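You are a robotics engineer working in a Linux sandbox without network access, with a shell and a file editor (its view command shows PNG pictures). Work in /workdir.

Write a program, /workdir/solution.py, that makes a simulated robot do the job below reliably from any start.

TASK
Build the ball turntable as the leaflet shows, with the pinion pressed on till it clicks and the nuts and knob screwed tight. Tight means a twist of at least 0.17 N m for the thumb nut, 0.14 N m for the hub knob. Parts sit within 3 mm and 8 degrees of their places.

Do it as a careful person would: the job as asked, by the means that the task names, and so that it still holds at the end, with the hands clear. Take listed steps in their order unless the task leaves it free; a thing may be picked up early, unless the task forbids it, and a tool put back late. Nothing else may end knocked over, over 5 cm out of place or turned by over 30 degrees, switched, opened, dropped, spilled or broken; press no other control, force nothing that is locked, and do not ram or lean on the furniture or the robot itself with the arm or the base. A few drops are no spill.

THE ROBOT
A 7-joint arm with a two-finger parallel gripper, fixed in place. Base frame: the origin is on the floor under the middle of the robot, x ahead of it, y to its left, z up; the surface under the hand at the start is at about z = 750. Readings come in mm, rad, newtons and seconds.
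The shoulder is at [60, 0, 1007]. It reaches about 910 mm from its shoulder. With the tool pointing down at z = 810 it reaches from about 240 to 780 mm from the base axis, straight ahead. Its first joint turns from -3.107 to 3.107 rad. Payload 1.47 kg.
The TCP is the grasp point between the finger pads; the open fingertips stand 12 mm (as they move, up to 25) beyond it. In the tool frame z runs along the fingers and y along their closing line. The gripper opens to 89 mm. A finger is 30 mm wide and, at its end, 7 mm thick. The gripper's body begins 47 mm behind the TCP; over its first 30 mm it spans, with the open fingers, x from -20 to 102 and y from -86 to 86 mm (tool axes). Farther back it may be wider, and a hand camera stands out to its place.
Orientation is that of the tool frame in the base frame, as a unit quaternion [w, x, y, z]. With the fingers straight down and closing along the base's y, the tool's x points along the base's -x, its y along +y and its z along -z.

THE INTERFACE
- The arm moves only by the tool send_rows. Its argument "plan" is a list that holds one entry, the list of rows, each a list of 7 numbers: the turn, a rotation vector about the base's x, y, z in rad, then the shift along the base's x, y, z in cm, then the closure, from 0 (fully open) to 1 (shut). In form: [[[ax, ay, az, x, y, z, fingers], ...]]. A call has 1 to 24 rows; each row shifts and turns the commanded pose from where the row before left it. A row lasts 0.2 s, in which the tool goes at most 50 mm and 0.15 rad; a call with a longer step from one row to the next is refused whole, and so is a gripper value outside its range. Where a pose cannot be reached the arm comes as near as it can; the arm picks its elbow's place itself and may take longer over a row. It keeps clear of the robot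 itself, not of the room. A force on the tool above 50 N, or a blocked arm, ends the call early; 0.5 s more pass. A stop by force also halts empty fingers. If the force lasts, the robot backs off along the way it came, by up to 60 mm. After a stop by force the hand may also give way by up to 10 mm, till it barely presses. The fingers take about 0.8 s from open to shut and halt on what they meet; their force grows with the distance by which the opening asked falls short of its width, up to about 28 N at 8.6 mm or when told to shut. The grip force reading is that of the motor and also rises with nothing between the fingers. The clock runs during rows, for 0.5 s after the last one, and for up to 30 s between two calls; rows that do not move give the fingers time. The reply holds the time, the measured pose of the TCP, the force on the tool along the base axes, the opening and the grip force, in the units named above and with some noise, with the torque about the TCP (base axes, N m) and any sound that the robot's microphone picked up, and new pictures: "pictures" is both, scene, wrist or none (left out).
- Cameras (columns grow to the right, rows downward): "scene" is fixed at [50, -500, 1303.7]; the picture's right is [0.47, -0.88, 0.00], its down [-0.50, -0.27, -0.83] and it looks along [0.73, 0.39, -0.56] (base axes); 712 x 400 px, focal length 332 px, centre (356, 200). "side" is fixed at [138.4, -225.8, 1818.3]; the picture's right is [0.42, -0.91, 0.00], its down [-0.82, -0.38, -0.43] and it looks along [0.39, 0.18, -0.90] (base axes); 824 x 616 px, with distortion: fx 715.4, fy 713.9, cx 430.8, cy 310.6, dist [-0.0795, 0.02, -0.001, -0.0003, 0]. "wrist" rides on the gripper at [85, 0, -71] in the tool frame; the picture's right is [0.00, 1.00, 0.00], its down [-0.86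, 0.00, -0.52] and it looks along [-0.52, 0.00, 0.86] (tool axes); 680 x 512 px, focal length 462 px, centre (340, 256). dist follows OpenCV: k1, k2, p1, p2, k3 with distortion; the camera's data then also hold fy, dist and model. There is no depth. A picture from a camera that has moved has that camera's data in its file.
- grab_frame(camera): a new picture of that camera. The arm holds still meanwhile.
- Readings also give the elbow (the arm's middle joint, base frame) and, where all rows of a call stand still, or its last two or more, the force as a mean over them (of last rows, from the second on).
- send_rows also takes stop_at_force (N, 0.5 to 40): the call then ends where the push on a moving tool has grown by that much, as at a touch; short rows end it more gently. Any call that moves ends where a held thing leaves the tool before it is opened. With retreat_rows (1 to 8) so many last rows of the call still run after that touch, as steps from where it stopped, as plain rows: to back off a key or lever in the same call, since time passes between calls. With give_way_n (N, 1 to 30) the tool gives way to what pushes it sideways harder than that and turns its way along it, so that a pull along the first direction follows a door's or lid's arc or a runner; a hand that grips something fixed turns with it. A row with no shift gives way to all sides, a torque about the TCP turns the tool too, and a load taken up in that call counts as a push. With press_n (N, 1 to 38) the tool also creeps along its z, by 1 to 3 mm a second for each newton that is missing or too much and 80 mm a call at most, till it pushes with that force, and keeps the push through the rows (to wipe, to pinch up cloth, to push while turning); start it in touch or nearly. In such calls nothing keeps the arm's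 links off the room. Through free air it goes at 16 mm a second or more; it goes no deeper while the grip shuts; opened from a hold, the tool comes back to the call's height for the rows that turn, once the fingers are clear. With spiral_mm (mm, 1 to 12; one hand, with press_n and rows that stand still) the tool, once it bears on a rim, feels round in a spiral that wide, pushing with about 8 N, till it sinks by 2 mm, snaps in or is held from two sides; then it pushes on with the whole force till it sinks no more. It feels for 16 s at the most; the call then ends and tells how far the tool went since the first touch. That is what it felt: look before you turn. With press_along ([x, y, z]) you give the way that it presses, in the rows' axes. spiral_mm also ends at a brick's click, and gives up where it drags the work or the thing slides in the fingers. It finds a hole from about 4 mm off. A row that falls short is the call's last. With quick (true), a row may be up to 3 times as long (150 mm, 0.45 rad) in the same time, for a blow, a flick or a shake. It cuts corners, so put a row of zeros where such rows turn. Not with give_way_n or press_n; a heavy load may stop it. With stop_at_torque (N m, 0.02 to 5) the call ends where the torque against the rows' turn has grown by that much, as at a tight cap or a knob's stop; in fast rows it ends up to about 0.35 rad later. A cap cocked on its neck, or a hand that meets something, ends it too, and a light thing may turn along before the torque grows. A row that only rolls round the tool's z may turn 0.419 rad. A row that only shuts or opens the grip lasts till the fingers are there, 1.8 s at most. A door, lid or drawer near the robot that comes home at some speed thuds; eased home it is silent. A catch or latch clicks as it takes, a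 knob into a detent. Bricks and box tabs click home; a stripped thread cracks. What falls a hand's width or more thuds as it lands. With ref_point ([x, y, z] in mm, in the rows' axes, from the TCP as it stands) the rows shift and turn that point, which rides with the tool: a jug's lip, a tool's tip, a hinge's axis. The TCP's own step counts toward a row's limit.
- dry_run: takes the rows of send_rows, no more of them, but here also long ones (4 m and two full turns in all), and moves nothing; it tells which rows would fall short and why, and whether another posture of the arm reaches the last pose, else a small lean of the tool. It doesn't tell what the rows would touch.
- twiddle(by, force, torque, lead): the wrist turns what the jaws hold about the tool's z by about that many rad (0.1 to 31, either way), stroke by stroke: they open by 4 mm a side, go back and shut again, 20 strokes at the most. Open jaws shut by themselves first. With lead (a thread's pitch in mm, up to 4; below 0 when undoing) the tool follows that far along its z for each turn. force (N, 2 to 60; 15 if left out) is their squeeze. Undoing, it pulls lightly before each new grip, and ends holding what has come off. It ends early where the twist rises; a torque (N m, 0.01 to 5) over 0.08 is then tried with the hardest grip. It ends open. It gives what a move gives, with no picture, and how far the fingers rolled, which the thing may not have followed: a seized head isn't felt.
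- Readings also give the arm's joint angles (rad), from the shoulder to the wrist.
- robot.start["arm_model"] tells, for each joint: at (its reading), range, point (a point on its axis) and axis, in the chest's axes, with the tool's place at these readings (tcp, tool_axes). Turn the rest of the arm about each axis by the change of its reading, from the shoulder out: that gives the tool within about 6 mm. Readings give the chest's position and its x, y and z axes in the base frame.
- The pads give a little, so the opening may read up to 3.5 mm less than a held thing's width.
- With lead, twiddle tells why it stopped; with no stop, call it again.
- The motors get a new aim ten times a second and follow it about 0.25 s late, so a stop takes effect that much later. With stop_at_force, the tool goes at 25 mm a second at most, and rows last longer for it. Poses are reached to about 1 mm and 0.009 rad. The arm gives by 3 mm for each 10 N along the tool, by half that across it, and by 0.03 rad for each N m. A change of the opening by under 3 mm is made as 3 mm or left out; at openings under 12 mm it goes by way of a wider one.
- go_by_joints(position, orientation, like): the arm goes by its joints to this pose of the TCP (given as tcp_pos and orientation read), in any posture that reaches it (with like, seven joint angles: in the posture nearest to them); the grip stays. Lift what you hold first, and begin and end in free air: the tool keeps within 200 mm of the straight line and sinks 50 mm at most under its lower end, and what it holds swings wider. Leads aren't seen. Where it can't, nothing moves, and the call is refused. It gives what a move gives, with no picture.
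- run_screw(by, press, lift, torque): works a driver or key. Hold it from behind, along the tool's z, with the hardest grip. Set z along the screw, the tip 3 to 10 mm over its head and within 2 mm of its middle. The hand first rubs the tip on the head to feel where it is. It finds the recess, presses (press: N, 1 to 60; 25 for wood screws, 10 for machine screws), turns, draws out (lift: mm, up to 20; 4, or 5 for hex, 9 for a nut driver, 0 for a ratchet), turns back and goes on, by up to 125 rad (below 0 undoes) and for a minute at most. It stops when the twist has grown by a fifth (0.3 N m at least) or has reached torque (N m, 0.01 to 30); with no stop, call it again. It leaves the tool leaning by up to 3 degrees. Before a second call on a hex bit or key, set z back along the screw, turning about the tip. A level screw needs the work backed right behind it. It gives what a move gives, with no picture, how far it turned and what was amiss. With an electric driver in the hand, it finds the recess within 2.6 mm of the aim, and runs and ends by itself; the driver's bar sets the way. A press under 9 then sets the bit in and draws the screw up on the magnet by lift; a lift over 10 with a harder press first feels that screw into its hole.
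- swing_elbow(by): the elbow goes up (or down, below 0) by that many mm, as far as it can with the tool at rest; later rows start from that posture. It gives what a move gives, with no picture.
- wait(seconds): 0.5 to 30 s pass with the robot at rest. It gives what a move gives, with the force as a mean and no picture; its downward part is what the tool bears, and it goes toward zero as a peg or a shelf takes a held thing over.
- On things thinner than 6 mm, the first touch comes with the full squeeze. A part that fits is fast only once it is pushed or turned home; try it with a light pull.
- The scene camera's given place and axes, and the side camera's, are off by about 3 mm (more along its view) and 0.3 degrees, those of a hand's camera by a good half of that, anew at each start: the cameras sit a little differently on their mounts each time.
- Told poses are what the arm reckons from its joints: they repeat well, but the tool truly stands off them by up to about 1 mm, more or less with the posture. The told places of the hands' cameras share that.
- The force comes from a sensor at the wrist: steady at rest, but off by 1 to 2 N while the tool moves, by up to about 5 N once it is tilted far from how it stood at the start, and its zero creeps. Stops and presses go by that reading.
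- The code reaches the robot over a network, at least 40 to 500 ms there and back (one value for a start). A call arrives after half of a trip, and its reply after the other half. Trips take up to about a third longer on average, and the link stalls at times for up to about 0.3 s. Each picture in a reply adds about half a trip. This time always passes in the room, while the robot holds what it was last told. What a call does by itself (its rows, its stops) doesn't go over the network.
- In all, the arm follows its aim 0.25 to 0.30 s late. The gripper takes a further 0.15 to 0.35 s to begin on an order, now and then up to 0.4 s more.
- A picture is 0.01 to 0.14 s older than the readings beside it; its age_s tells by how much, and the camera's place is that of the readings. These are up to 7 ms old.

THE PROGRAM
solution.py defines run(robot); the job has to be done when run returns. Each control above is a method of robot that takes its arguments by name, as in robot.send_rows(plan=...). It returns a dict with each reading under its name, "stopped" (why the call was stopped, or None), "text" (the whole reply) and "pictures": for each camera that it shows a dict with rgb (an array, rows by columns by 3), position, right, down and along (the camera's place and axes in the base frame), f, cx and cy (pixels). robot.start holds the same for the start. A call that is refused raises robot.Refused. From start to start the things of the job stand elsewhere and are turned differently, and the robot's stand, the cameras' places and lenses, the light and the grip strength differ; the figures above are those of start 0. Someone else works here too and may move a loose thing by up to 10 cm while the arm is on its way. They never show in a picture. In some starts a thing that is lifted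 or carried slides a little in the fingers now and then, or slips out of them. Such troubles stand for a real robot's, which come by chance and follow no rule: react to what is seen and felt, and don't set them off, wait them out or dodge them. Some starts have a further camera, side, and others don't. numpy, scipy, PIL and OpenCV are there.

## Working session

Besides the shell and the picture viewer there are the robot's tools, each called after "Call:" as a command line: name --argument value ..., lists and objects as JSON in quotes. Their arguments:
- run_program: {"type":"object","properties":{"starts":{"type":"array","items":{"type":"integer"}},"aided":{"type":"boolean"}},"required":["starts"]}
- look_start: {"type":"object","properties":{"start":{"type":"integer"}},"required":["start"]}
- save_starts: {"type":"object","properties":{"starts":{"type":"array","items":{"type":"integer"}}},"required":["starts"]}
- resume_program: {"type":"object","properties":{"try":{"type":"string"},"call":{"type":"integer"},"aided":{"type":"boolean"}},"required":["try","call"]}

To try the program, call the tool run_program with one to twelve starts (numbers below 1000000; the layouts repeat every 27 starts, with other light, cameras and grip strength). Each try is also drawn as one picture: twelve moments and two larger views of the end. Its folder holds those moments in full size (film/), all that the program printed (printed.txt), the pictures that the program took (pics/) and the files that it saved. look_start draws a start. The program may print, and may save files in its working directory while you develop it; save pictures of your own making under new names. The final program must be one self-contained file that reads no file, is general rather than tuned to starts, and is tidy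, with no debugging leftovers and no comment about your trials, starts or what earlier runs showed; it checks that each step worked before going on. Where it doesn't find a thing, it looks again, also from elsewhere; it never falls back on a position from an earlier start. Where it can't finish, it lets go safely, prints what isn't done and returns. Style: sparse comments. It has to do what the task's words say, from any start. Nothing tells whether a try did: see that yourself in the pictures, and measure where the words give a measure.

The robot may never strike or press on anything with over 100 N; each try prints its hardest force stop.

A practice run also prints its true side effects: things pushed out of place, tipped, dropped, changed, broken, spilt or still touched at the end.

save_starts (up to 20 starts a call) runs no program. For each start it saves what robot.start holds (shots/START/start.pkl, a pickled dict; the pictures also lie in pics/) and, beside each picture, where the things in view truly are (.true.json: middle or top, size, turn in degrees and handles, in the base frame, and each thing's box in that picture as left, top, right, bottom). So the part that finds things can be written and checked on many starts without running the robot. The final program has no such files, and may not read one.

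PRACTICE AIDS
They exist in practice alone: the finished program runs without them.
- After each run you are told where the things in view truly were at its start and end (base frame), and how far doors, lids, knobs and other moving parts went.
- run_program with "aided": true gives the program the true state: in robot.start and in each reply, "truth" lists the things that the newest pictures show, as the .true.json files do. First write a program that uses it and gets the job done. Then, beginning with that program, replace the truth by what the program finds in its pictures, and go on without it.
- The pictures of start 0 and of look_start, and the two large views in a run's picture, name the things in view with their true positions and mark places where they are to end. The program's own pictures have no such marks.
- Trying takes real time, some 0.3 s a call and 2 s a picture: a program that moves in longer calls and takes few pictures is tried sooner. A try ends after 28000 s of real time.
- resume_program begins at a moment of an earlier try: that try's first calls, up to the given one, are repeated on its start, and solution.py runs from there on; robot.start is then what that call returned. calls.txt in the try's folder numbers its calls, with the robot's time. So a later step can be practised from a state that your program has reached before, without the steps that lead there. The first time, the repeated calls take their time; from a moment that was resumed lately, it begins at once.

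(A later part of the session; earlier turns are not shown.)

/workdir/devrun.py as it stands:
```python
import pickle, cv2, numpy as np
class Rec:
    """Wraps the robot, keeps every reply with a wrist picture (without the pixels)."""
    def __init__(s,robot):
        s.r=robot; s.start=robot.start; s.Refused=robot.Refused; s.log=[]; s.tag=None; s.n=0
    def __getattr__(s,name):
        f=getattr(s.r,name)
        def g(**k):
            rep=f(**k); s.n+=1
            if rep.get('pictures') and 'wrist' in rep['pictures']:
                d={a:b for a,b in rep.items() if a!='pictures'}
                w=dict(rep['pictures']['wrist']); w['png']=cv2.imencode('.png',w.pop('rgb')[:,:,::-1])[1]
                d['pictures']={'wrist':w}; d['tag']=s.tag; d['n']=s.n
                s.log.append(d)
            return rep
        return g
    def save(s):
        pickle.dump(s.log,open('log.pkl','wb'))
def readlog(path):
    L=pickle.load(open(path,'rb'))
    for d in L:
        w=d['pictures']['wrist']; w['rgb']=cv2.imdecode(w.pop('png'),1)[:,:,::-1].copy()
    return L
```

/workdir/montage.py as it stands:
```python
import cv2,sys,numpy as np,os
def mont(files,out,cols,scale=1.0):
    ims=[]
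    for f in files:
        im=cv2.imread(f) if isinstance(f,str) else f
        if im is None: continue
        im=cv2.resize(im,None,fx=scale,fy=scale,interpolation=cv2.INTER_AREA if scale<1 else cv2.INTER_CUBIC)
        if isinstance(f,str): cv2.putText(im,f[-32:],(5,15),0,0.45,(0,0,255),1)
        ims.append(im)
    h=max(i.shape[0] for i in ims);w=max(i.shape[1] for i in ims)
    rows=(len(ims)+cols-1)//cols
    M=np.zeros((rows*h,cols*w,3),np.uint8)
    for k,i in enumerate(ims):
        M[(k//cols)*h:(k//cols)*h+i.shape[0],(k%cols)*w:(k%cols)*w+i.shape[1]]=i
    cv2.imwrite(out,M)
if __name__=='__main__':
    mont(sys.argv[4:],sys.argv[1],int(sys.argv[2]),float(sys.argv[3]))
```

```bash
cd /workdir && cat src/i_hand.py devx.py solution.py show.sh
```

```text
class Trouble(Exception):
    """A step went wrong and has to be tried afresh."""


class Seat:
    """Where a part belongs, in the base's frame, and how it gets there."""

    def __init__(self, kind, on, at, z, entry, turns=24, drops=(0,)):
        self.kind, self.on, self.at, self.entry = kind, on, vec(*at, z), entry
        self.turns, self.drops = turns, drops
        self.thing = None

    def target(self):
        frame = upright(self.on.pose.p, self.on.pose.yaw)
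        return frame @ Pose(self.at)


class Bench:
    """What is known of the things on the table, and the hand's ways of dealing with them."""

    def __init__(self, robot):
        self.robot, self.arm = robot, Arm(robot)
        self.lens = LENS
        self.base = None
        self.things = []
        self.held = self.hold = None

    def cloud(self, near, radius=200, without=None):
        parts = [t.pose(t.kind.cloud) for t in [self.base] + self.things
                 if t is not without and t is not self.held]
        cloud = np.vstack(parts + [self.base.pose(KEEP_OUT)])
        return cloud[norm(cloud[:, :2] - near[:2]) < radius]

    def floor(self, points):
        xy = self.base.pose.inv()(points)[..., :2]
        on_mat = np.all((xy > MAT_CORNERS[0]) & (xy < MAT_CORNERS[1]), axis=-1)
        return np.where(on_mat, MAT, TABLE)

    def hiders(self, thing, view):
        near = [(t.kind.shape, t.pose) for t in [self.base] + self.things
                if t is not thing and t is not self.held
                and norm(t.pose.p - thing.pose.p) < t.kind.radius + thing.kind.radius + 80]
        return near + ([(self.held.kind.shape, view.tool @ self.hold)] if self.held else [])

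    def look(self, *goals):
        return View(self.arm.move(*goals, rest=2, pictures="wrist"), self.lens)

    def route(self, goal):
        """Up, across and down, no higher than the things on the way call for."""
        start, boxes = self.arm.aim, hand_boxes(self.arm.gap)
        if self.held:
            P = self.hold(self.held.kind.cloud)
            boxes.append(((P[:, 0].min(), 0, P[:, 2].min()), abs(P).max(axis=0) * (0, 1, 0)
                          + P.max(axis=0) * (1, 0, 1)))
        cloud = self.cloud((start.p + goal.p) / 2, norm(goal.p - start.p) / 2 + 200)[::2]
        for z in np.arange(max(start.p[2], goal.p[2]), 1100, 15):
            ends = [within_reach(raised(pose, z - pose.p[2])) for pose in (start, goal)]
            if all(clearance(pose, boxes, cloud) > 14 for pose in between(*ends, 20)):
                return [*ends, goal]
        return [within_reach(raised(pose, 1100 - pose.p[2])) for pose in (start, goal)] + [goal]

    def go(self, goal):
        view = self.look(*self.route(goal))
        if norm(self.arm.pose.p - goal.p) > 4:
            raise Trouble("the arm didn't get there")
        return view

    def placing(self, target, hold, seat, cloud):
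        """The cheapest way to bring a part so held to the target: cost, its pose, drop."""
        kind, best = seat.kind, (np.inf, None, 0)
        boxes = hand_boxes(kind.width) + hand_boxes(kind.width + 7)[:3]
        for drop in seat.drops:
            for spin in spins(seat.turns):
                pose = raised(target @ spin, drop)
                tool = pose @ hold.inv()
                cost = posture_cost(tool) + drop + 0.7 * abs(wrap(yaw_and_lean(tool)[0] + 2))
                cost += np.inf if spare_reach(raised(tool, seat.entry + 10 - drop)) < 0 else 0
                if cost < best[0]:
                    cost += room_cost(clearance(tool, boxes, cloud))
                    best = min(best, (cost, target @ spin, drop), key=lambda b: b[0])
        return best

    def plan_grasp(self, thing, seat, shun=()):
        """The tool pose and opening to take the thing with, fit for the seat if one is given."""
        kind, options = thing.kind, []
        cloud = self.cloud(thing.pose.p, without=thing)
        for index, (grasp, cost) in enumerate(grasps(kind)):
            for spin in spins(kind.sides or 24):
                tool = thing.pose @ spin @ grasp
                extra = sum(15 * max(0, 1 - norm(rotvec(tool.R @ R.T))) for R in shun)
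                options.append((cost + posture_cost(tool) + extra, index, tool))
        best, placings = (np.inf, None, None), {}
        if seat:
            target = seat.target()
            around = self.cloud(target.p, without=thing)
        for cost, index, tool in sorted(options, key=lambda option: option[0]):
            if cost >= best[0]:
                break
            tips = tool([(x, y * (kind.width / 2 + k), fingertip(kind.width) - back)
                         for x, back in ((-15, 3), (-12, 0), (12, 0), (15, 3))
                         for y in (-1, 1) for k in (0, 14)])
            if (tips[:, 2] - self.floor(tips)).min() < 1.2:
                continue
            rooms = [(room_cost(clearance(tool, hand_boxes(kind.width + wider)
                                          + hand_boxes(kind.width)[:2], cloud)) + extra, wider)
                     for wider, extra in ((18, 0), (9, 3))]
            cost, opening = cost + min(rooms)[0], kind.width + min(rooms)[1]
            if seat and cost < best[0]:
                key = index if seat.turns == 24 else id(tool)
                if key not in placings:
                    placings[key] = self.placing(target, tool.inv() @ thing.pose, seat, around)[0]
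                cost += placings[key]
            if cost < best[0]:
                best = (cost, tool, opening)
        return best[1:]

    def refit_base(self, view):
        others = [(t.kind.shape, t.pose) for t in self.things if t.placed]
        others += [(self.held.kind.shape, view.tool @ self.hold)] if self.held else []
        found = fit(BASE.shape, self.base.pose, [view], (0.7, 0.7, 0.5, 0.002, 0.002, 0.002), others)
        if found.count > 40 and found.support > 0.4:
            self.base.pose = found.pose
        return found

    def measure(self, thing, views, radius):
        kind, view = thing.kind, views[-1]
        others = self.hiders(thing, view)
        step = min(2 * PI / max(kind.repeats, 1) / 5, 0.06)
        turns = np.arange(-2, 3) * step if kind.repeats else (0.0,)
        pose, _ = scan(kind.shape, thing.pose, view, grid(radius, 0.8), turns, others)
        return fit(kind.shape, pose, views, (3, 3, 0.7, 0.02, 0.02, 0.1), others)

    def measure_hold(self, view):
        """Where the part is in the hand; it may have slid down between the fingers."""
        shape, tool = self.held.kind.shape, view.tool
        down = unit(-UP + tool.R[:, 1] * tool.R[2, 1])
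        slid, _ = scan(shape, tool @ self.hold, view, np.arange(-1, 14, 0.4)[:, None] * down)
        prior = tool.inv() @ slid if (tool(self.hold.p) - slid.p)[2] > 1.5 else self.hold
        found = fit(shape, prior, [view], (1, 0.3, 0.6, 0.005, 0.02, 0.05), in_hand=True)
        self.hold = found.pose
        return found

    def pick(self, thing, seat):
        arm, kind = self.arm, thing.kind
        tool, opening = self.plan_grasp(thing, seat)
        if tool is None:
            raise Trouble("no grasp")
        arm.closure = 0.0
        views = [self.go(backed(tool, 100))]
        thing.pose = self.measure(thing, views, 10).pose
        tool, opening = self.plan_grasp(thing, seat)
        grasp = thing.pose.inv() @ tool
        arm.closure = 1 - opening / OPEN
        views.append(self.go(backed(tool, kind.height - kind.grip[0] + 14)))
        found = self.measure(thing, views, 4)
        spin = 0 if kind.sides else wrap(thing.pose.yaw - found.pose.yaw)
        thing.pose = found.pose
        tool = thing.pose @ upright((0, 0, 0), spin) @ grasp
        arm.move(backed(tool, 10), tool, step=10, stop_at_force=6)
        if arm.stopped:
            raise Trouble("the hand met something")
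        arm.grip(0)
        hold = arm.pose.inv() @ thing.pose
        self.held, self.hold = thing, Pose(hold.p * (1, 0, 1), hold.R)
        view = self.look(raised(arm.aim, 25))
        if arm.stopped or abs(arm.gap - kind.width) > 4:
            self.held = None
            raise Trouble("it isn't in the hand")
        self.measure_hold(view)

    def line_up(self, seat):
        target = seat.target()
        _, pose, drop = self.placing(target, self.hold, seat, self.cloud(target.p))
        spin = target.inv() @ pose
        view = self.go(raised(pose, seat.entry + 10) @ self.hold.inv())
        self.measure_hold(view)
        self.refit_base(view)
        if seat.on is not self.base:
            seat.on.pose = self.measure(seat.on, [view], 1).pose
        tool = seat.target() @ spin @ self.hold.inv()
        self.arm.settle(raised(tool, seat.entry + 2.5))
        return tool, drop

    def let_go(self, wider=9, back=40):
        thing, self.held = self.held, None
        thing.pose = self.arm.pose @ self.hold
        self.arm.grip(thing.kind.width + wider)
        return self.look(within_reach(backed(self.arm.aim, back)))
"""dev helpers: logging wrappers round the real classes"""
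import sys,pickle,json,time,traceback,os
sys.path.insert(0,'/workdir')
import sol
from sol import *
import dv
np.set_printoptions(suppress=True,linewidth=200,precision=2)
LOG=[]
def log(*a):
    s=' '.join(str(x) for x in a)
    open('log.txt','a').write(s+'\n')
def P(po): return f'{po.p} r{np.degrees(rotvec(leaning(po.R[:,2]*np.sign(po.R[2,2]))))[:2]} yaw {np.degrees(po.yaw if po.R[2,2]>0 else Pose(R=po.R@DOWN).yaw):.1f}'
class Rec:
    def __init__(s,robot):
        s.r=robot; s.start=robot.start; s.Refused=robot.Refused; s.n=0; s.log=[]; s.tag=None
    def __getattr__(s,name):
        f=getattr(s.r,name)
        def g(**k):
            s.n+=1
            rep=f(**k); s.last=rep
            o={a:b for a,b in k.items() if a not in('plan','position','orientation','like')}
            extra=[l for l in rep['text'].split('\n') if l.split(':')[0] not in ('time','tcp_pos','orientation','ft_force','moment','finger_gap','grasp_force','joint angles','elbow','chest position','chest axes',"joints allow a turn about the tool's z of") and 'picture' not in l and not l.startswith('stopped in') and l.strip()]
            log(f"  #{s.n} {name}",len(k['plan'][0]) if 'plan' in k else '',o or '',f"t={rep['time']:.0f}",np.array(rep['tcp_pos']),'F',np.array(rep['ft_force']),'M',np.array(rep['moment']),'gap',rep['finger_gap'],'g',rep['grasp_force'],'STOP '+str(rep['stopped']).replace('the commanded pose','cp')[:150] if rep['stopped'] else '',' | '.join(extra)[:400])
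            if rep.get('pictures') and 'wrist' in rep['pictures']:
                d={a:b for a,b in rep.items() if a!='pictures'}
                w=dict(rep['pictures']['wrist']); w['png']=cv2.imencode('.png',w.pop('rgb')[:,:,::-1])[1]
                d['pictures']={'wrist':w}; d['tag']=s.tag; d['n']=s.n
                s.log.append(d)
            return rep
        return g
    def save(s): pickle.dump(s.log,open('log.pkl','wb'))
KINDS={k.name:k for k in (BASE,BEARING,MOTOR,DOUBLE_GEAR,PINION,BIG_GEAR,TUBE,BRIDGE,NUT,PLATTER,KNOB,STAND,BALL)}
KN={'pancake stepper':MOTOR,'double gear':DOUBLE_GEAR,'ball bearing':BEARING,'big gear':BIG_GEAR,'spacer tube':TUBE,'bridge plate':BRIDGE,'round platter':PLATTER,'ball stand':STAND,'practice ball':BALL,'thumb nut':NUT}
def dump(b,name):
    pk=lambda t:(t.kind.name,t.pose.p,t.pose.R,t.placed)
    pickle.dump(dict(lens=(b.lens.p,b.lens.R),base=pk(b.base),things=[pk(t) for t in b.things],held=b.things.index(b.held) if b.held else None,hold=(b.hold.p,b.hold.R) if b.held else None,aim=(b.arm.aim.p,b.arm.aim.R),closure=b.arm.closure,n=b.robot.n),open(f'state_{b.robot.n:03d}.pkl','wb'))
    log('== state',b.robot.n,name)
def restore(b,path):
    d=pickle.load(open(path,'rb'))
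    def un(x):
        t=Thing(KINDS[x[0]],Pose(x[1],x[2])); t.placed=x[3]; return t
    b.lens=Pose(*d['lens']); b.base=un(d['base']); b.things=[un(x) for x in d['things']]
    if d['held'] is not None: b.held=b.things[d['held']]; b.hold=Pose(*d['hold'])
    b.arm.aim=Pose(*d['aim']); b.arm.closure=d['closure']; b.robot.n=d['n']
COUNT=[0]
def snap(b,view,items,tag,others=()):
    COUNT[0]+=1
    im=dv.overlay(view,items,2,40,others)
    cv2.imwrite(f'ov_{b.robot.n:03d}_{COUNT[0]:03d}_{tag}.jpg',im)
class DevBench(Bench):
    def refit_base(s,view):
        f=super().refit_base(view); log('    base',P(f.pose),f'sup {f.support:.2f} n {f.count}'); return f
    def measure(s,thing,views,radius):
        f=super().measure(thing,views,radius); log('    meas',thing.kind.name,P(f.pose),f'sup {f.support:.2f} n {f.count}')
        snap(s,views[-1],[(thing.kind.shape,f.pose)],'m'); return f
    def measure_hold(s,view):
        f=super().measure_hold(view); log('    hold',P(f.pose),f'sup {f.support:.2f} n {f.count}','world',P(view.tool@f.pose))
        snap(s,view,[(s.held.kind.shape,view.tool@f.pose)],'h'); return f
def truth(rep,kind):
    for t in rep.get('truth') or []:
        if KN.get(t['name']) is kind: log('    TRUTH',t['name'],t['centre'],t['foot_top_z'],'tilt',t['tilt'],'yaw',t['yaw'])
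def seats(b):
    B=b.base; g=lambda k:[t for t in b.things if t.kind is k]
    S=[Seat(BEARING,B,AXLE,28,70,drops=(0,4,8,12)),Seat(MOTOR,B,CRADLE,0,8,1),Seat(DOUBLE_GEAR,B,(0,0),27.3,24),Seat(PINION,g(MOTOR)[0],(0,0),26,11),Seat(BIG_GEAR,B,AXLE,35,63)]
    S+=[Seat(TUBE,B,at,0,56,drops=(0,4,8,12,20,30,40)) for at in STUDS]+[Seat(BRIDGE,B,(0,0),46,10,2,drops=(1,3))]+[Seat(NUT,B,at,51,5) for at in STUDS]
    S+=[Seat(PLATTER,B,AXLE,72,26,3),Seat(KNOB,B,AXLE,92,6)]+[Seat(STAND,g(PLATTER)[0],at,5.7,4) for at in BOSSES]+[Seat(BALL,t,(0,0),27.9,3) for t in g(STAND)]
    return S
def setup(robot,extra=()):
    b=DevBench(robot); a=b.arm; T={}
    poses=[camera_at(vec(520,.65*y+60,1180),(550,y,750)) for y in (210,0,-210)]
    a.by_joints(poses[0]); views=[b.look(p) for p in poses]
    b.lens=lens_from_fingers(views); log('lens',b.lens.p)
    for t in robot.start['truth']:
        k=KN[t['name']]; th=Thing(k,upright((*t['centre'][:2],t['foot_top_z'][0]),np.radians(t['yaw'])+(PI/2 if k is MOTOR else 0))); b.things.append(th)
        if k is TUBE and t['tilt']>45: th.pose=upright(t['centre'],np.radians(t['yaw']))@Pose((-23,0,0),turn((0,PI/2,0)))
        if k is BRIDGE: b.base=Thing(BASE,upright((t['centre'][0]+42,t['centre'][1]-169,768)))
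    b.things+=[Thing(k,upright(p)) for k,p in extra]
    v=b.look(hand(b.base.pose.p+(0,20,130),-PI/2))
    po,_=scan(BASE.shape,b.base.pose,v,grid(5,.7)); f=fit(BASE.shape,po,[v],(3,3,2,.003,.003,.02)); b.base.pose=f.pose; log('base',P(f.pose),f.support,f.count)
    return b
def down(a,z,**k): a.move(Pose([*a.aim.p[:2],z],a.aim.R),**k)
def slide(b,seat):
    a=b.arm; tool,drop=b.line_up(seat); th=b.held; log('  miss',a.pose.p-tool.p)
    down(a,tool.p[2]+max(seat.entry-7,drop-1),step=3,stop_at_force=4)
    if a.stopped and a.pose.p[2]>tool.p[2]+drop+1.5:
        a.send(a.still(6),press_n=8,spiral_mm=3,press_along=[0,0,-1])
    if a.pose.p[2]>tool.p[2]+drop+1:
        down(a,tool.p[2]+drop-(1 if drop==0 else 0),step=5,stop_at_force=7)
    log('  left',(a.pose.p-tool.p),'drop',drop)
    return tool
def take(b,seat):
    th=nextthing(b,seat.kind)
    for k in range(3):
        try: b.pick(th,seat); dump(b,'picked'); return
        except Trouble as e: log('TROUBLE',e); b.arm.grip(88); b.arm.move(raised(b.arm.aim,40))
    raise Exception('no pick')
def finish(b,seat):
    th=b.held; v=b.let_go(); th.placed=True; th.pose=upright(seat.target().p,th.pose.yaw); seat.thing=th
    b.refit_base(v); f=b.measure(th,[v],2); th.pose=f.pose; log('  seated',b.base.pose.inv()(f.pose.p)); truth(b.arm.reply,th.kind); dump(b,'after '+th.kind.name)
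def nextthing(b,kind): return [t for t in b.things if t.kind is kind and not t.placed][0]
import sys; sys.path.insert(0,'/workdir')
from devx import *
def txt(a): log('TEXT',' | '.join(l for l in a.reply['text'].split('\n') if l.split(':')[0] not in ('time','tcp_pos','orientation','ft_force','finger_gap','grasp_force','elbow','chest position','chest axes')))
def screw(b,seat,lead):
    a=b.arm; take(b,seat); tool,drop=b.line_up(seat); log('tool',tool.p)
    down(a,tool.p[2]-1,step=1,stop_at_force=4,pictures='wrist'); dump(b,'nut on')
    for k in range(2):
        a.take(b.robot.twiddle(by=31,lead=lead,force=20,torque=0.25),True); txt(a)
        a.closure=1-a.gap/OPEN; a.send(a.still(),pictures='wrist')
    finish(b,seat)
def run(robot):
    robot=Rec(robot)
    try:
        b=setup(robot,[(PINION,(465.3,203.5,756)),(KNOB,(682.8,-84,756))]); a=b.arm; S=seats(b)
        for seat in S[:3]:
            take(b,seat); slide(b,seat); finish(b,seat)
        seat=S[3]; take(b,seat)
        tool,drop=b.line_up(seat); log('tool',tool.p)
        down(a,tool.p[2]-4,step=1,stop_at_force=4,pictures='wrist')
        a.send(a.still(10),press_n=15,spiral_mm=2,press_along=[0,0,-1],pictures='wrist'); txt(a)
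        a.send(a.still(10),press_n=25,press_along=[0,0,-1],pictures='wrist'); txt(a)
        finish(b,seat)
        for seat in S[4:8]:
            take(b,seat); slide(b,seat); finish(b,seat)
        screw(b,S[8],1.0); screw(b,S[9],1.0)
        take(b,S[10]); slide(b,S[10]); finish(b,S[10])
        screw(b,S[11],1.25)
        for seat in S[12:]:
            take(b,seat); tool,drop=b.line_up(seat); log('tool',tool.p)
            down(a,tool.p[2]-3,step=1,stop_at_force=3.5); log('  left',a.pose.p-tool.p); finish(b,seat)
        b.look(raised(a.aim,80))
    except Exception: log(traceback.format_exc())
    robot.save()
d=${2:-$(ls -d runs/* | tail -1)}
cat $d/log.txt | sed -e "s/send_rows //; s/{'pictures': 'wrist'}/pic/; s/mean force: \[[^]]*\]//; s/ M \[[^]]*\]//; s/the force on the tool changed by as much as was asked.*/force/; s/stopped in //; s/'stop_at_force'/saf/; s/  */ /g" | tail -n +${1:-1} | cut -c1-260
```

```bash
cd /workdir && for s in 0 27 54; do echo == $s; grep -n -E "TEXT|TROUBLE|seated|Trace|Error|Exception|click|sound" runs/013_start$s/log.txt | cut -c1-420; done
```

```text
== 0
29:  seated [ -0.22 -46.77  28.08]
56:  seated [ 0.66 34.89  0.62]
82:  seated [ 0.26 -0.27 27.29]
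104:TEXT mean force: [-1.45, -0.32, 7.3] | moment: [-0.11, -0.01, -0.02] | joint angles: [0.239, 0.367, -0.18, 2.018, 0.054, 0.766, -1.543] | joints allow a turn about the tool's z of: [5.236, -2.269] | the tool went since the first touch: [-1.2, 2.2, -11.2] | stopped in row 10: it sank and bears again, or is held from two sides; the commanded pose is now the measured one
106:TEXT mean force: [-10.47, 0.12, 21.19] | moment: [-0.31, 0.42, -0.14] | joint angles: [0.241, 0.38, -0.18, 2.014, 0.049, 0.757, -1.532] | joints allow a turn about the tool's z of: [5.236, -2.269]
111:  seated [ 0.86 36.05 26.6 ]
135:  seated [ -0.07 -46.55  35.2 ]
161:  seated [-42.04   0.33  -0.09]
186:  seated [41.82 -0.12  0.31]
210:  seated [ 0.18 -0.12 46.23]
230:TEXT mean force: [-0.09, 0.6, 0.34] | moment: [-0.07, -0.01, 0.01] | joint angles: [0.328, 0.204, -0.367, 2.154, 0.094, 0.815, 2.794] | fingers rolled: 19.897 | strokes: 7
233:TEXT mean force: [-0.1, 0.07, 0.14] | moment: [0.0, -0.02, -0.01] | joint angles: [-0.056, 0.192, 0.03, 2.164, -0.016, 0.798, -0.658] | fingers rolled: 13.02 | strokes: 7 | stopped: the twist at the wrist rose to the torque asked for
239:  seated [-41.84  -0.07  51.23]
263:TEXT mean force: [-0.35, 0.05, 0.18] | moment: [0.01, -0.07, -0.01] | joint angles: [0.482, 0.511, -0.59, 1.787, 0.349, 0.96, 3.07] | fingers rolled: 20.071 | strokes: 7
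266:TEXT mean force: [-0.24, 0.33, -0.22] | moment: [-0.01, -0.02, -0.01] | joint angles: [-0.058, 0.44, 0.038, 1.803, -0.024, 0.908, -0.37] | fingers rolled: 13.02 | strokes: 7 | stopped: the twist at the wrist rose to the torque asked for
272:  seated [41.73 -0.15 51.04]
298:  seated [ -0.31 -45.97  71.16]
320:TEXT mean force: [-0.27, -0.06, -0.01] | moment: [0.02, -0.04, 0.0] | joint angles: [0.216, 0.269, -0.361, 1.936, 0.126, 0.962, 2.768] | fingers rolled: 19.722 | strokes: 7
323:TEXT mean force: [-0.28, -0.12, -0.16] | moment: [0.02, -0.03, -0.01] | joint angles: [0.113, 0.262, -0.25, 1.944, 0.086, 0.944, 1.751] | fingers rolled: 11.676 | strokes: 6 | stopped: the twist at the wrist rose to the torque asked for
329:  seated [ -0.17 -45.52  91.95]
354:  seated [ 45.77 -42.26  77.87]
381:  seated [-28.86 -11.16  77.89]
409:  seated [-23.1  -89.89  77.36]
422:TROUBLE it isn't in the hand
432:TROUBLE it isn't in the hand
442:TROUBLE it isn't in the hand
445:Traceback (most recent call last):
450:    raise Exception('no pick')
451:Exception: no pick
== 27
30:  seated [  0.13 -46.38  27.72]
56:  seated [ 0.22 34.28  0.74]
80:  seated [ 0.   -0.21 27.24]
102:TEXT mean force: [-3.24, 0.48, 7.56] | moment: [0.01, -0.06, 0.03] | joint angles: [0.173, 0.363, -0.12, 2.016, 0.045, 0.763, -1.536] | joints allow a turn about the tool's z of: [5.236, -2.094] | the tool went since the first touch: [-0.2, -0.5, -0.2]
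104:TEXT mean force: [-8.38, 1.97, 21.27] | moment: [-0.14, 0.28, -0.04] | joint angles: [0.171, 0.377, -0.117, 2.011, 0.037, 0.757, -1.55] | joints allow a turn about the tool's z of: [5.236, -2.094] | heard: snap
109:  seated [ 0.52 35.83 26.5 ]
135:  seated [  0.12 -46.41  35.22]
161:  seated [-42.45   0.51  -0.01]
189:  seated [41.05  0.1   0.16]
216:  seated [ 0.73  0.61 46.33]
241:TEXT mean force: [-0.01, 0.02, 0.14] | moment: [0.0, 0.01, 0.01] | joint angles: [0.337, 0.202, -0.372, 2.157, 0.093, 0.806, 2.796] | fingers rolled: 19.897 | strokes: 7
244:TEXT mean force: [0.06, -0.19, -0.21] | moment: [0.03, -0.02, 0.0] | joint angles: [-0.047, 0.187, 0.026, 2.171, -0.024, 0.782, -0.653] | fingers rolled: 13.055 | strokes: 7 | stopped: the twist at the wrist rose to the torque asked for
250:  seated [-41.81  -0.    51.21]
272:TEXT mean force: [0.07, -0.23, 0.02] | moment: [0.05, -0.04, 0.01] | joint angles: [0.471, 0.503, -0.574, 1.794, 0.335, 0.946, 2.99] | fingers rolled: 20.246 | strokes: 7
275:TEXT mean force: [0.27, -0.15, 0.0] | moment: [0.05, -0.01, 0.01] | joint angles: [0.045, 0.445, -0.079, 1.789, 0.037, 0.923, 0.356] | fingers rolled: 12.619 | strokes: 7 | stopped: the twist at the wrist rose to the torque asked for
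281:  seated [41.33 -0.06 51.04]
308:  seated [ -0.31 -46.59  71.22]
330:TEXT mean force: [0.04, -0.3, -0.12] | moment: [0.05, -0.03, -0.01] | joint angles: [0.225, 0.265, -0.367, 1.937, 0.113, 0.958, 2.775] | fingers rolled: 19.722 | strokes: 7
333:TEXT mean force: [0.56, 0.0, -0.08] | moment: [0.03, 0.07, 0.0] | joint angles: [-0.105, 0.258, -0.009, 1.929, -0.002, 0.96, -0.387] | fingers rolled: 13.055 | strokes: 7 | stopped: the twist at the wrist rose to the torque asked for
339:  seated [ -1.23 -46.71  91.52]
362:  seated [ 44.35 -44.12  77.75]
388:  seated [-27.11 -11.09  78.19]
417:  seated [-21.41 -89.8   76.53]
430:TROUBLE it isn't in the hand
440:TROUBLE it isn't in the hand
450:TROUBLE it isn't in the hand
453:Traceback (most recent call last):
458:    raise Exception('no pick')
459:Exception: no pick
== 54
30:  seated [  0.12 -46.74  28.08]
60:  seated [ 0.32 33.99  0.69]
88:  seated [ 0.15 -0.36 27.26]
108:TEXT mean force: [-1.03, -0.78, 7.19] | moment: [0.03, -0.01, 0.01] | joint angles: [0.12, 0.356, -0.059, 2.025, 0.01, 0.754, -1.466] | joints allow a turn about the tool's z of: [5.236, -1.745] | the tool went since the first touch: [-2.1, 2.6, -13.0] | stopped in row 10: it sank and bears again, or is held from two sides; the commanded pose is now the measured one
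110:TEXT mean force: [-9.4, -0.71, 20.5] | moment: [-0.11, 0.39, -0.07] | joint angles: [0.122, 0.37, -0.061, 2.019, 0.003, 0.744, -1.457] | joints allow a turn about the tool's z of: [5.236, -2.269]
115:  seated [ 0.83 35.9  26.57]
140:  seated [ -0.13 -46.62  34.98]
167:  seated [-42.58   0.39   0.11]
194:  seated [42.15  0.37 -0.08]
220:  seated [ 0.48 -0.37 46.45]
241:TEXT mean force: [-0.27, 0.06, 0.25] | moment: [0.01, -0.05, 0.01] | joint angles: [0.262, 0.195, -0.3, 2.159, 0.094, 0.808, 2.697] | fingers rolled: 19.548 | strokes: 7
244:TEXT mean force: [-0.35, 0.09, 0.42] | moment: [-0.03, -0.03, 0.0] | joint angles: [-0.045, 0.19, 0.021, 2.164, -0.009, 0.791, -0.393] | fingers rolled: 13.474 | strokes: 7 | stopped: the twist at the wrist rose to the torque asked for
250:  seated [-41.98  -0.09  51.49]
274:TEXT mean force: [-1.01, 0.07, 0.65] | moment: [0.02, -0.07, 0.01] | joint angles: [0.52, 0.513, -0.627, 1.799, 0.367, 0.942, 3.063] | fingers rolled: 20.071 | strokes: 7
277:TEXT mean force: [-0.44, -0.23, 0.37] | moment: [0.0, -0.04, 0.01] | joint angles: [0.115, 0.426, -0.154, 1.831, 0.08, 0.874, 0.59] | fingers rolled: 12.619 | strokes: 7 | stopped: the twist at the wrist rose to the torque asked for
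283:  seated [41.67 -0.14 50.86]
309:  seated [ -0.23 -46.78  71.49]
331:TEXT mean force: [-0.52, -0.12, 0.67] | moment: [0.01, -0.04, 0.0] | joint angles: [0.208, 0.255, -0.349, 1.951, 0.12, 0.941, 2.768] | fingers rolled: 19.722 | strokes: 7
334:TEXT mean force: [-0.22, -0.02, 0.52] | moment: [0.0, -0.06, 0.0] | joint angles: [0.099, 0.241, -0.234, 1.963, 0.086, 0.92, 1.677] | fingers rolled: 11.798 | strokes: 6 | stopped: the twist at the wrist rose to the torque asked for
340:  seated [  0.26 -45.28  92.22]
352:Traceback (most recent call last):
```

```bash
cd /workdir && sh show.sh 1 runs/013_start0 | tail -50; cat dv.py
```

```text
 #195 10 {saf: 3.5} t=794 [ 557.1 -100.6 888.4] F [-0.1 0.3 0.5] gap 32.4 g 28.1 STOP row 6: force
 left [ 0.41 -0.01 3.64]
 #196 2 t=795 [ 557. -100.6 888.3] F [-0.1 0.2 -0.3] gap 42.4 g 0.1 
 #197 3 pic t=796 [556.8 -99.9 928.3] F [-0.3 0.1 -0.3] gap 42.4 g 0.0 
 base [579.22 -13.16 767.83] r[0.04 0.11] yaw 0.1 sup 0.00 n 0
 meas ball stand [ 556.41 -103.13 845.17] r[0.67 1.34] yaw 30.7 sup 0.29 n 209
 seated [-23.1 -89.89 77.36]
 TRUTH ball stand [628.0, -55.0, 864.0] [845.0, 882.0] tilt 9 yaw -41.0
 TRUTH ball stand [551.0, -22.0, 863.0] [845.0, 882.0] tilt 9 yaw -98.0
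 TRUTH ball stand [558.0, -101.0, 864.0] [845.0, 882.0] tilt 10 yaw 30.0
== state 197 after ball stand
 #198 24 t=803 [ 476.5 -102.3 928.8] F [-0.2 0. -0.1] gap 88.8 g 0.1 
 #199 8 pic t=805 [ 458.3 -102.7 890.1] F [-0.3 0.1 -0.2] gap 88.8 g 0.0 
 meas ball [ 458.26 -101.97 756.18] r[-0. 0.] yaw -44.0 sup 1.00 n 99
 #200 6 pic t=808 [ 458.7 -102.3 834.6] F [-0.6 0.2 -0.1] gap 58.0 g 0.1 
 meas ball [ 458.25 -101.98 756.21] r[-0. 0.] yaw -44.0 sup 1.00 n 198
 #201 5 {saf: 6} t=811 [ 458.3 -102.7 790.3] F [-0.5 0.1 -0.3] gap 58.0 g 0.1 
 #202 2 t=812 [ 458.8 -102.3 790.8] F [-0.4 -0.1 -0.2] gap 33.2 g 28.2 
 #203 3 pic t=814 [ 459. -102.3 815.6] F [-0.4 0. -0.3] gap 33.2 g 28.2 
TROUBLE it isn't in the hand
 #204 2 t=816 [ 459. -102.3 815.5] F [-0.3 0. -0.3] gap 87.6 g 0.0 
 #205 1 t=817 [ 458.4 -102. 856.1] F [-0.5 0.3 -0.8] gap 87.6 g 0.1 
 #206 5 pic t=819 [ 458.2 -101.8 891. ] F [-0.3 0.1 -0.3] gap 88.0 g 0.1 
 meas ball [ 458.93 -101.69 756.2 ] r[-0.02 -0. ] yaw -44.0 sup 1.00 n 99
 #207 6 pic t=822 [ 459.4 -102.4 834.4] F [-0.3 0.4 -0.2] gap 57.6 g 0.1 
 meas ball [ 458.99 -102. 756.26] r[-0.04 -0. ] yaw -44.0 sup 0.96 n 198
 #208 6 {saf: 6} t=824 [ 459.4 -102.3 790.7] F [-0.5 0. -0.1] gap 58.0 g 0.1 
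 #209 2 t=827 [ 459.6 -102.3 790.8] F [-0.6 0. -0.1] gap 33.2 g 25.5 
 #210 3 pic t=828 [ 458.8 -102.2 815.6] F [-0.4 0. 0. ] gap 33.2 g 25.5 
TROUBLE it isn't in the hand
 #211 2 t=830 [ 458.6 -102.1 815.9] F [-0.3 0.3 0. ] gap 88.0 g 0.1 
 #212 1 t=831 [ 459.7 -102.3 855.9] F [-0.2 0.2 0. ] gap 88.0 g 0.0 
 #213 5 pic t=833 [ 459.1 -102.1 890.8] F [-0.6 -0.1 -0.2] gap 88.0 g 0.0 
 meas ball [ 458.59 -102.53 756.16] r[-0.06 -0.02] yaw -44.0 sup 1.00 n 99
 #214 6 pic t=836 [ 459. -102.8 834.5] F [-0.8 -0.2 -0.1] gap 58.0 g 0.0 
 meas ball [ 458.69 -102.86 755.73] r[-0.08 -0.02] yaw -44.0 sup 0.92 n 198
 #215 6 {saf: 6} t=839 [ 459.3 -103.1 790.5] F [-0.5 -0.2 0.1] gap 58.0 g 0.1 
 #216 2 t=841 [ 459.2 -103.1 790.4] F [-0.6 -0.1 -0.1] gap 33.2 g 23.8 
 #217 3 pic t=842 [ 459.2 -102.9 815.2] F [-0.3 0. -0.1] gap 33.2 g 24.3 
TROUBLE it isn't in the hand
 #218 2 t=845 [ 459.2 -102.9 815.1] F [-0.3 0. 0. ] gap 88.0 g 0.1 
 #219 1 t=846 [ 459. -103.1 855. ] F [-0.9 -0.3 -0.2] gap 88.0 g 0.1 
Traceback (most recent call last):
 File "solution.py", line 29, in run
 take(b,seat); tool,drop=b.line_up(seat); log('tool',tool.p)
 ~~~~^^^^^^^^
 File "/workdir/devx.py", line 96, in take
 raise Exception('no pick')
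Exception: no pick

import cv2,json,numpy as np
from montage import mont
def load(path):
    d=json.load(open(path.replace('.png','.json')))
    d['rgb']=cv2.imread(path)[:,:,::-1].copy()
    return d
def Rc(d):
    M=np.array([d['right'],d['down'],d['along']],float); u,_,v=np.linalg.svd(M); return u@v
def proj(d,P):
    q=(np.asarray(P,float)-d['position'])@Rc(d).T
    return np.stack([d['cx']+d['f']*q[...,0]/q[...,2],d['cy']+d['f']*q[...,1]/q[...,2]],-1)
def ray(d,uv):
    r=np.array([(uv[0]-d['cx'])/d['f'],(uv[1]-d['cy'])/d['f'],1])@Rc(d); return r/np.linalg.norm(r)
def onz(d,uv,z):
    r=ray(d,uv); p=np.array(d['position']); return p+r*(z-p[2])/r[2]
def tri(obs):
    A=np.zeros((3,3));b=np.zeros(3)
    for d,uv in obs:
        r=ray(d,uv);M=np.eye(3)-np.outer(r,r);A+=M;b+=M@np.array(d['position'])
    P=np.linalg.solve(A,b)
    return P.round(2),[np.round(proj(d,P)-uv,1).tolist() for d,uv in obs]
def rect(d,c,z,half,res,grid=10):
    n=int(2*half/res); g=(np.arange(n)-(n-1)/2)*res
    Y,X=np.meshgrid(c[1]+g,c[0]+g)
    uv=proj(d,np.stack([X,Y,np.full_like(X,z)],-1)).astype(np.float32)
    im=cv2.remap(d['rgb'][:,:,::-1],uv[...,0],uv[...,1],cv2.INTER_CUBIC)
    if grid:
        for k in np.arange(-(half//grid)*grid,half,grid):
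            i=int(round(k/res+(n-1)/2))
            if 0<=i<n:
                im[i,::6]=(255,0,255); im[::6,i]=(255,0,255)
    return im
def crop(d,uv,h,s):
    im=cv2.getRectSubPix(d['rgb'][:,:,::-1].copy(),(2*h+1,2*h+1),(float(uv[0]),float(uv[1])))
    return cv2.resize(im,None,fx=s,fy=s,interpolation=cv2.INTER_CUBIC)
import sol
def rep(path,gap=88.8):
    d=load(path); d={k:(np.array(v) if isinstance(v,list) else v) for k,v in d.items()}
    return d
def given_mount(start):
    import pickle
    d=pickle.load(open(f'/workdir/shots/{start}/start.pkl','rb'))
    w=d['pictures']['wrist']; R=Rc(w).T@sol.LENS_AXES.T
    return (w['position']-np.array(d['tcp_pos']))@R
def view(path,mount,lens=None,gap=88.8):
    d=rep(path); R=Rc(d).T@sol.LENS_AXES.T
    v=sol.View({'pictures':{'wrist':d},'tcp_pos':d['position']-R@mount,'finger_gap':gap},lens or sol.Pose(mount,sol.LENS_AXES))
    v.raw=d['rgb']; return v
def overlay(v,items,s=2,box=None,others=()):
    im=cv2.resize(np.clip(getattr(v,'raw',v.rgb),0,255).astype(np.uint8)[:,:,::-1],None,fx=s,fy=s,interpolation=cv2.INTER_CUBIC)
    alluv=[]
    for sh,po in items:
        P,T=v.visible(sh,po,others); uv=v.project(po(P)); alluv.append(uv)
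        for u in uv:
            cv2.circle(im,(int((u[0]+.5)*s*16-8),int((u[1]+.5)*s*16-8)),12,(255,0,255),-1,cv2.LINE_AA,4)
    if box is not None:
        uv=np.vstack(alluv)
        if len(uv)==0: return im[:10,:10]
        lo=np.maximum((uv.min(0)-box)*s,0).astype(int); hi=((uv.max(0)+box)*s).astype(int)
        im=im[lo[1]:hi[1],lo[0]:hi[0]]
    return im
from devrun import readlog
import glob
def logs(pat):
    return {int(p.split('_start')[1].split('/')[0]):readlog(p) for p in sorted(glob.glob(f'/workdir/runs/{pat}/log.pkl')+glob.glob(f'/workdir/runs/{pat}/*/log.pkl'))}
def mkview(d,lens=None):
    v=sol.View(d,lens or sol.Pose([85,0,-71],sol.LENS_AXES)); v.raw=d['pictures']['wrist']['rgb']; v.d=d; return v
def ortho(v,z,x0,x1,y0,y1,res):
    X,Y=np.meshgrid(np.arange(x0,x1,res),np.arange(y0,y1,res),indexing='ij')
    uv=v.project(np.stack([X,Y,X*0+z],-1)); return sol.sample(v.rgb,uv),v.shows(uv)
```

```bash
cd /workdir && for s in 0 27 54; do echo == $s; n=$(grep -n "TEXT" runs/013_start$s/log.txt | head -1 | cut -d: -f1); sed -n "$((n-12)),$((n+8))p" runs/013_start$s/log.txt | grep -v TEXT | cut -c1-400; done; ls runs/013_start0 | grep -v -E "^ov_|^state" ; cat runs/013_start0/printed.txt | head
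```

```text
== 0
    hold [-7.54  0.04 28.75] r[-0.02  0.18] yaw -75.0 sup 0.97 n 59 world [466.14 205.24 780.46] r[0.85 0.3 ] yaw 4.6
== state 48 picked
  #49 send_rows 10 {'pictures': 'wrist'} t=110 [580.9  29.6 843.5] F [ 0.   0.5 -0.2] M [-0.06  0.01 -0.02] gap 20.0 g 27.6  mean force: [0.18, 0.42, -0.29]
    hold [-7.6   0.01 28.9 ] r[-0.01  0.64] yaw -74.9 sup 0.95 n 58 world [580.86  22.01 814.59] r[0.66 0.12] yaw -14.9
    base [579.3  -13.79 767.57] r[0.09 0.07] yaw 0.1 sup 0.85 n 155
    meas motor [580.08  21.19 768.35] r[ 0.13 -0.3 ] yaw 0.1 sup 0.88 n 112
  #50 send_rows 1  t=112 [580.6  30.5 835.8] F [ 0.   0.3 -0.1] M [-0.04  0.01 -0.01] gap 20.0 g 28.0  
  #51 send_rows 2  t=113 [581.   29.2 836.9] F [0.1 0.7 0. ] M [-0.1   0.02 -0.01] gap 20.0 g 27.5  
  #52 send_rows 2  t=114 [580.1  29.4 836.8] F [-0.2  0.6 -0.2] M [-0.09 -0.02 -0.01] gap 20.0 g 28.1  
tool [580.05  29.11 823.16]
  #53 send_rows 18 {'stop_at_force': 4, 'pictures': 'wrist'} t=116 [580.2  29.1 833. ] F [-0.4  0.3  0.4] M [-0.03 -0.05 -0.01] gap 20.0 g 27.9 STOP stopped in row 7: the force on the tool changed by as much as was asked; cp now lies on the row's line, as far along as the tool got 
  #54 send_rows 10 {'press_n': 15, 'spiral_mm': 2, 'press_along': [0, 0, -1], 'pictures': 'wrist'} t=122 [579.7  31.3 821.7] F [-0.5  0.1  1.7] M [-0.11 -0.01 -0.02] gap 19.6 g 28.2 STOP stopped in row 10: it sank and bears again, or is held from two sides; cp is now the measured one mean force: [-1.45, -0.32, 7.3] | the tool went since the first touch: [-1.2, 2.2, -11.2]
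  #55 send_rows 10 {'press_n': 25, 'press_along': [0, 0, -1], 'pictures': 'wrist'} t=124 [580.4  31.2 817.4] F [-12.7   0.   26. ] M [-0.31  0.42 -0.14] gap 19.6 g 28.2  mean force: [-10.47, 0.12, 21.19]
  #56 send_rows 2  t=126 [581.4  31.8 816.7] F [0.  0.4 0.3] M [-0.04  0.01 -0.01] gap 28.8 g 0.1  mean force: [-0.49, 0.35, 1.22]
  #57 send_rows 3 {'pictures': 'wrist'} t=128 [580.3  32.4 844.4] F [-0.2  0.3  0.5] M [-0.04 -0.02 -0.01] gap 28.8 g 0.0  mean force: [-0.44, 0.5, 0.71]
    base [579.49 -13.58 767.45] r[0.1 0.1] yaw 0.0 sup 0.86 n 158
    meas pinion [580.37  22.43 794.11] r[0.5  0.07] yaw -10.7 sup 0.93 n 76
  seated [ 0.86 36.05 26.6 ]
== state 57 after pinion
== 27
    hold [-6.91  0.02 28.36] r[-0.24  0.58] yaw -89.6 sup 0.91 n 58 world [466.09 205.55 779.75] r[ 0.46 -0.04] yaw 4.1
== state 46 picked
  #47 send_rows 10 {'pictures': 'wrist'} t=105 [580.5  28.8 843.3] F [-0.1  0.1 -0.2] M [-0.01 -0.02  0.01] gap 20.0 g 26.4  mean force: [-0.07, 0.22, -0.41]
    hold [-6.91  0.02 28.49] r[-0.24  0.99] yaw -89.7 sup 0.90 n 58 world [580.56  21.53 814.9 ] r[ 0.26 -0.13] yaw 0.5
    base [580.67 -12.8  768.  ] r[-0.18 -0.12] yaw 0.0 sup 0.82 n 171
    meas motor [580.93  21.61 768.62] r[-0.12 -0.34] yaw 0.3 sup 0.87 n 118
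  #48 send_rows 1  t=106 [580.8  28.6 836. ] F [ 0.1 -0.2 -0.1] M [0.05 0.   0.01] gap 20.0 g 25.8  
  #49 send_rows 2  t=107 [580.1  29.1 836.5] F [-0.1  0.1 -0.1] M [ 0.01 -0.03  0.02] gap 20.0 g 25.5  
  #50 send_rows 2  t=108 [580.9  29.  836.5] F [-0.2  0.1 -0.3] M [ 0.   -0.04  0.  ] gap 20.0 g 25.6  
tool [580.96  29.01 822.99]
  #51 send_rows 18 {'stop_at_force': 4, 'pictures': 'wrist'} t=111 [581.1  29.  822.7] F [-0.2  0.2  0.3] M [ 0.   -0.02  0.01] gap 20.0 g 26.1 STOP stopped in row 16: the force on the tool changed by as much as was asked; cp now lies on the row's line, as far along as the tool got 
  #52 send_rows 10 {'press_n': 15, 'spiral_mm': 2, 'press_along': [0, 0, -1], 'pictures': 'wrist'} t=129 [581.1  28.5 822.2] F [1.6 2.5 4.1] M [ 0.01 -0.06  0.03] gap 20.0 g 26.0  mean force: [-3.24, 0.48, 7.56] | the tool went since the first touch: [-0.2, -0.5, -0.2]
  #53 send_rows 10 {'press_n': 25, 'press_along': [0, 0, -1], 'pictures': 'wrist'} t=131 [581.5  28.2 817.3] F [-8.9  2.1 24.5] M [-0.14  0.28 -0.04] gap 19.5 g 25.7  mean force: [-8.38, 1.97, 21.27] | heard: snap
  #54 send_rows 2  t=134 [582.1  28.5 816.6] F [-0.3  0.2 -0.1] M [-0.02 -0.06  0.02] gap 29.1 g 0.0  mean force: [-0.81, 0.05, 0.32]
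  #55 send_rows 3 {'pictures': 'wrist'} t=135 [578.8  27.6 842.7] F [0.1 0.3 0. ] M [-0.04  0.    0.  ] gap 29.1 g 0.0  mean force: [-0.23, 0.13, 0.29]
    base [580.77 -12.98 768.  ] r[-0.16 -0.12] yaw -0.0 sup 0.86 n 163
    meas pinion [581.24  22.92 794.4 ] r[ 0.53 -0.03] yaw -9.0 sup 0.78 n 76
  seated [ 0.52 35.83 26.5 ]
== state 55 after pinion
== 54
  #53 send_rows 2  t=131 [464.5 212.2 784.5] F [ 0.  -0.1  0.5] M [ 0.03 -0.01  0.01] gap 19.6 g 27.8  mean force: [-0.16, -0.17, 0.36]
  #54 send_rows 3 {'pictures': 'wrist'} t=133 [464.1 212.2 808.6] F [-0.1 -0.3 -0.1] M [0.07 0.   0.01] gap 19.6 g 27.7  mean force: [-0.26, -0.35, 0.16]
    hold [-6.72 -0.06 29.04] r[0.21 0.01] yaw -76.1 sup 0.98 n 58 world [466.35 206.09 779.51] r[0.43 0.02] yaw 5.3
== state 54 picked
  #55 send_rows 10 {'pictures': 'wrist'} t=136 [582.1  28.  844.6] F [ 0.3 -0.2 -0.1] M [0.04 0.04 0.01] gap 19.6 g 27.6  mean force: [0.16, -0.25, -0.3]
    hold [-6.83 -0.03 31.67] r[0.21 0.16] yaw -77.7 sup 0.93 n 59 world [582.12  21.06 812.95] r[-0.03 -0.15] yaw -13.5
    base [581.03 -12.62 768.17] r[-0.12 -0.27] yaw 0.2 sup 0.88 n 176
    meas motor [581.27  21.46 769.  ] r[-0.29 -0.59] yaw 0.1 sup 0.91 n 110
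  #56 send_rows 1  t=137 [581.6  28.1 840. ] F [-0.1 -0.1 -0.2] M [ 0.04 -0.01  0.01] gap 19.6 g 27.7  
tool [581.51  28.38 826.66]
  #57 send_rows 18 {'stop_at_force': 4, 'pictures': 'wrist'} t=140 [581.8  28.  835.9] F [-0.3 -0.3  0.6] M [ 0.08 -0.01  0.02] gap 19.6 g 27.7 STOP stopped in row 8: the force on the tool changed by as much as was asked; cp now lies on the row's line, as far along as the tool got 
  #58 send_rows 10 {'press_n': 15, 'spiral_mm': 2, 'press_along': [0, 0, -1], 'pictures': 'wrist'} t=145 [580.4  30.6 822.8] F [-0.1 -0.5  1. ] M [ 0.03 -0.01  0.01] gap 19.6 g 27.3 STOP stopped in row 10: it sank and bears again, or is held from two sides; cp is now the measured one mean force: [-1.03, -0.78, 7.19] | the tool went since the first touch: [-2.1, 2.6, -13.0]
  #59 send_rows 10 {'press_n': 25, 'press_along': [0, 0, -1], 'pictures': 'wrist'} t=148 [581.9  30.8 818.3] F [-10.9  -0.9  23.4] M [-0.11  0.39 -0.07] gap 19.6 g 28.1  mean force: [-9.4, -0.71, 20.5]
  #60 send_rows 2  t=151 [582.6  30.7 817.7] F [-0.1 -0.4  0.3] M [ 0.06 -0.01  0.  ] gap 28.8 g 0.0  mean force: [-0.55, -0.34, 0.91]
  #61 send_rows 3 {'pictures': 'wrist'} t=152 [580.4  31.9 845. ] F [-0.2 -0.3  0.1] M [ 0.06 -0.02  0.01] gap 28.8 g 0.1  mean force: [-0.25, -0.43, 0.41]
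    base [581.04 -12.71 768.39] r[-0.11 -0.26] yaw 0.2 sup 0.85 n 172
    meas pinion [581.61  23.24 794.89] r[ 0.14 -0.11] yaw -13.4 sup 0.93 n 76
  seated [ 0.83 35.9  26.57]
== state 61 after pinion
calls.txt
film
film.png
log.pkl
log.txt
pics
printed.txt
solution.py
```

```bash
cd /workdir && sh show.sh 340 runs/013_start54 | head -40; cat devrun.py; ls runs; ls runs/013_start0/film runs/013_start0/pics | head -30
```

```text
 seated [ 0.26 -45.28 92.22]
== state 173 after knob
 #174 15 pic t=777 [ 672.8 -320.2 893. ] F [-0.1 -0.1 0.5] gap 88.8 g 0.0 
 meas ball stand [ 696.63 -331.55 756.03] r[-0.12 -0.66] yaw -90.0 sup 0.87 n 215
 #175 6 pic t=780 [ 685.7 -325.5 824.3] F [-0.2 0. 0.7] gap 50.8 g 0.1 
 meas ball stand [ 696.23 -331.28 756.63] r[ 0.06 -0.24] yaw -90.0 sup 0.76 n 424
 #176 3 {saf: 6} t=782 [ 691.1 -328.8 795.1] F [-0.4 -0.1 0.9] gap 50.8 g 0.0 
 #177 2 t=784 [ 690.9 -328.9 795.4] F [-0.6 0. 1. ] gap 32.4 g 27.7 
 #178 3 pic t=786 [ 691.2 -328.7 820.4] F [-0.2 0. 0.6] gap 32.4 g 28.2 
 hold [-2.75 0.14 39.7 ] r[ -0.33 -11.24] yaw -122.2 sup 0.59 n 148 world [ 695.78 -331.44 780.97] r[-0.4 -0.28] yaw -88.2
== state 178 picked
 #179 12 pic t=788 [ 640.3 -134.9 930. ] F [-0.1 -0.1 0.8] gap 0.0 g 22.7 STOP row 8: the held thing left the tool; cp is now the measured one heard: thud
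Traceback (most recent call last):
 File "solution.py", line 29, in run
 take(b,seat); tool,drop=b.line_up(seat); log('tool',tool.p)
 ~~~~~~~~~^^^^^^
 File "/workdir/sol.py", line 835, in line_up
 view = self.go(raised(pose, seat.entry + 10) @ self.hold.inv())
 File "/workdir/sol.py", line 725, in go
 raise Trouble("the arm didn't get there")
sol.Trouble: the arm didn't get there

import pickle, cv2, numpy as np
class Rec:
    """Wraps the robot, keeps every reply with a wrist picture (without the pixels)."""
    def __init__(s,robot):
        s.r=robot; s.start=robot.start; s.Refused=robot.Refused; s.log=[]; s.tag=None; s.n=0
    def __getattr__(s,name):
        f=getattr(s.r,name)
        def g(**k):
            rep=f(**k); s.n+=1
            if rep.get('pictures') and 'wrist' in rep['pictures']:
                d={a:b for a,b in rep.items() if a!='pictures'}
                w=dict(rep['pictures']['wrist']); w['png']=cv2.imencode('.png',w.pop('rgb')[:,:,::-1])[1]
                d['pictures']={'wrist':w}; d['tag']=s.tag; d['n']=s.n
                s.log.append(d)
            return rep
        return g
    def save(s):
        pickle.dump(s.log,open('log.pkl','wb'))
def readlog(path):
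    L=pickle.load(open(path,'rb'))
    for d in L:
        w=d['pictures']['wrist']; w['rgb']=cv2.imdecode(w.pop('png'),1)[:,:,::-1].copy()
    return L
003_start8
004_start0
005_start0
005_start27
006_start1
007_start0
007_start12
007_start17
007_start2
007_start20
007_start21
007_start24
007_start26
007_start3
007_start5
007_start8
007_start9
008_start0
009_start0
010_start0
011_start0
012_start0
013_start0
013_start27
013_start54
runs/013_start0/film:
00_0s.png
01_27s.png
02_48s.png
03_79s.png
04_105s.png
05_131s.png
06_167s.png
07_196s.png
08_309s.png
09_543s.png
10_719s.png
11_846s.png

runs/013_start0/pics:
000_scene.json
000_scene.png
000_side.json
000_side.png
000_wrist.json
000_wrist.png
002_wrist.json
002_wrist.png
003_wrist.json
003_wrist.png
005_wrist.json
005_wrist.png
006_wrist.json
006_wrist.png
007_wrist.json
```

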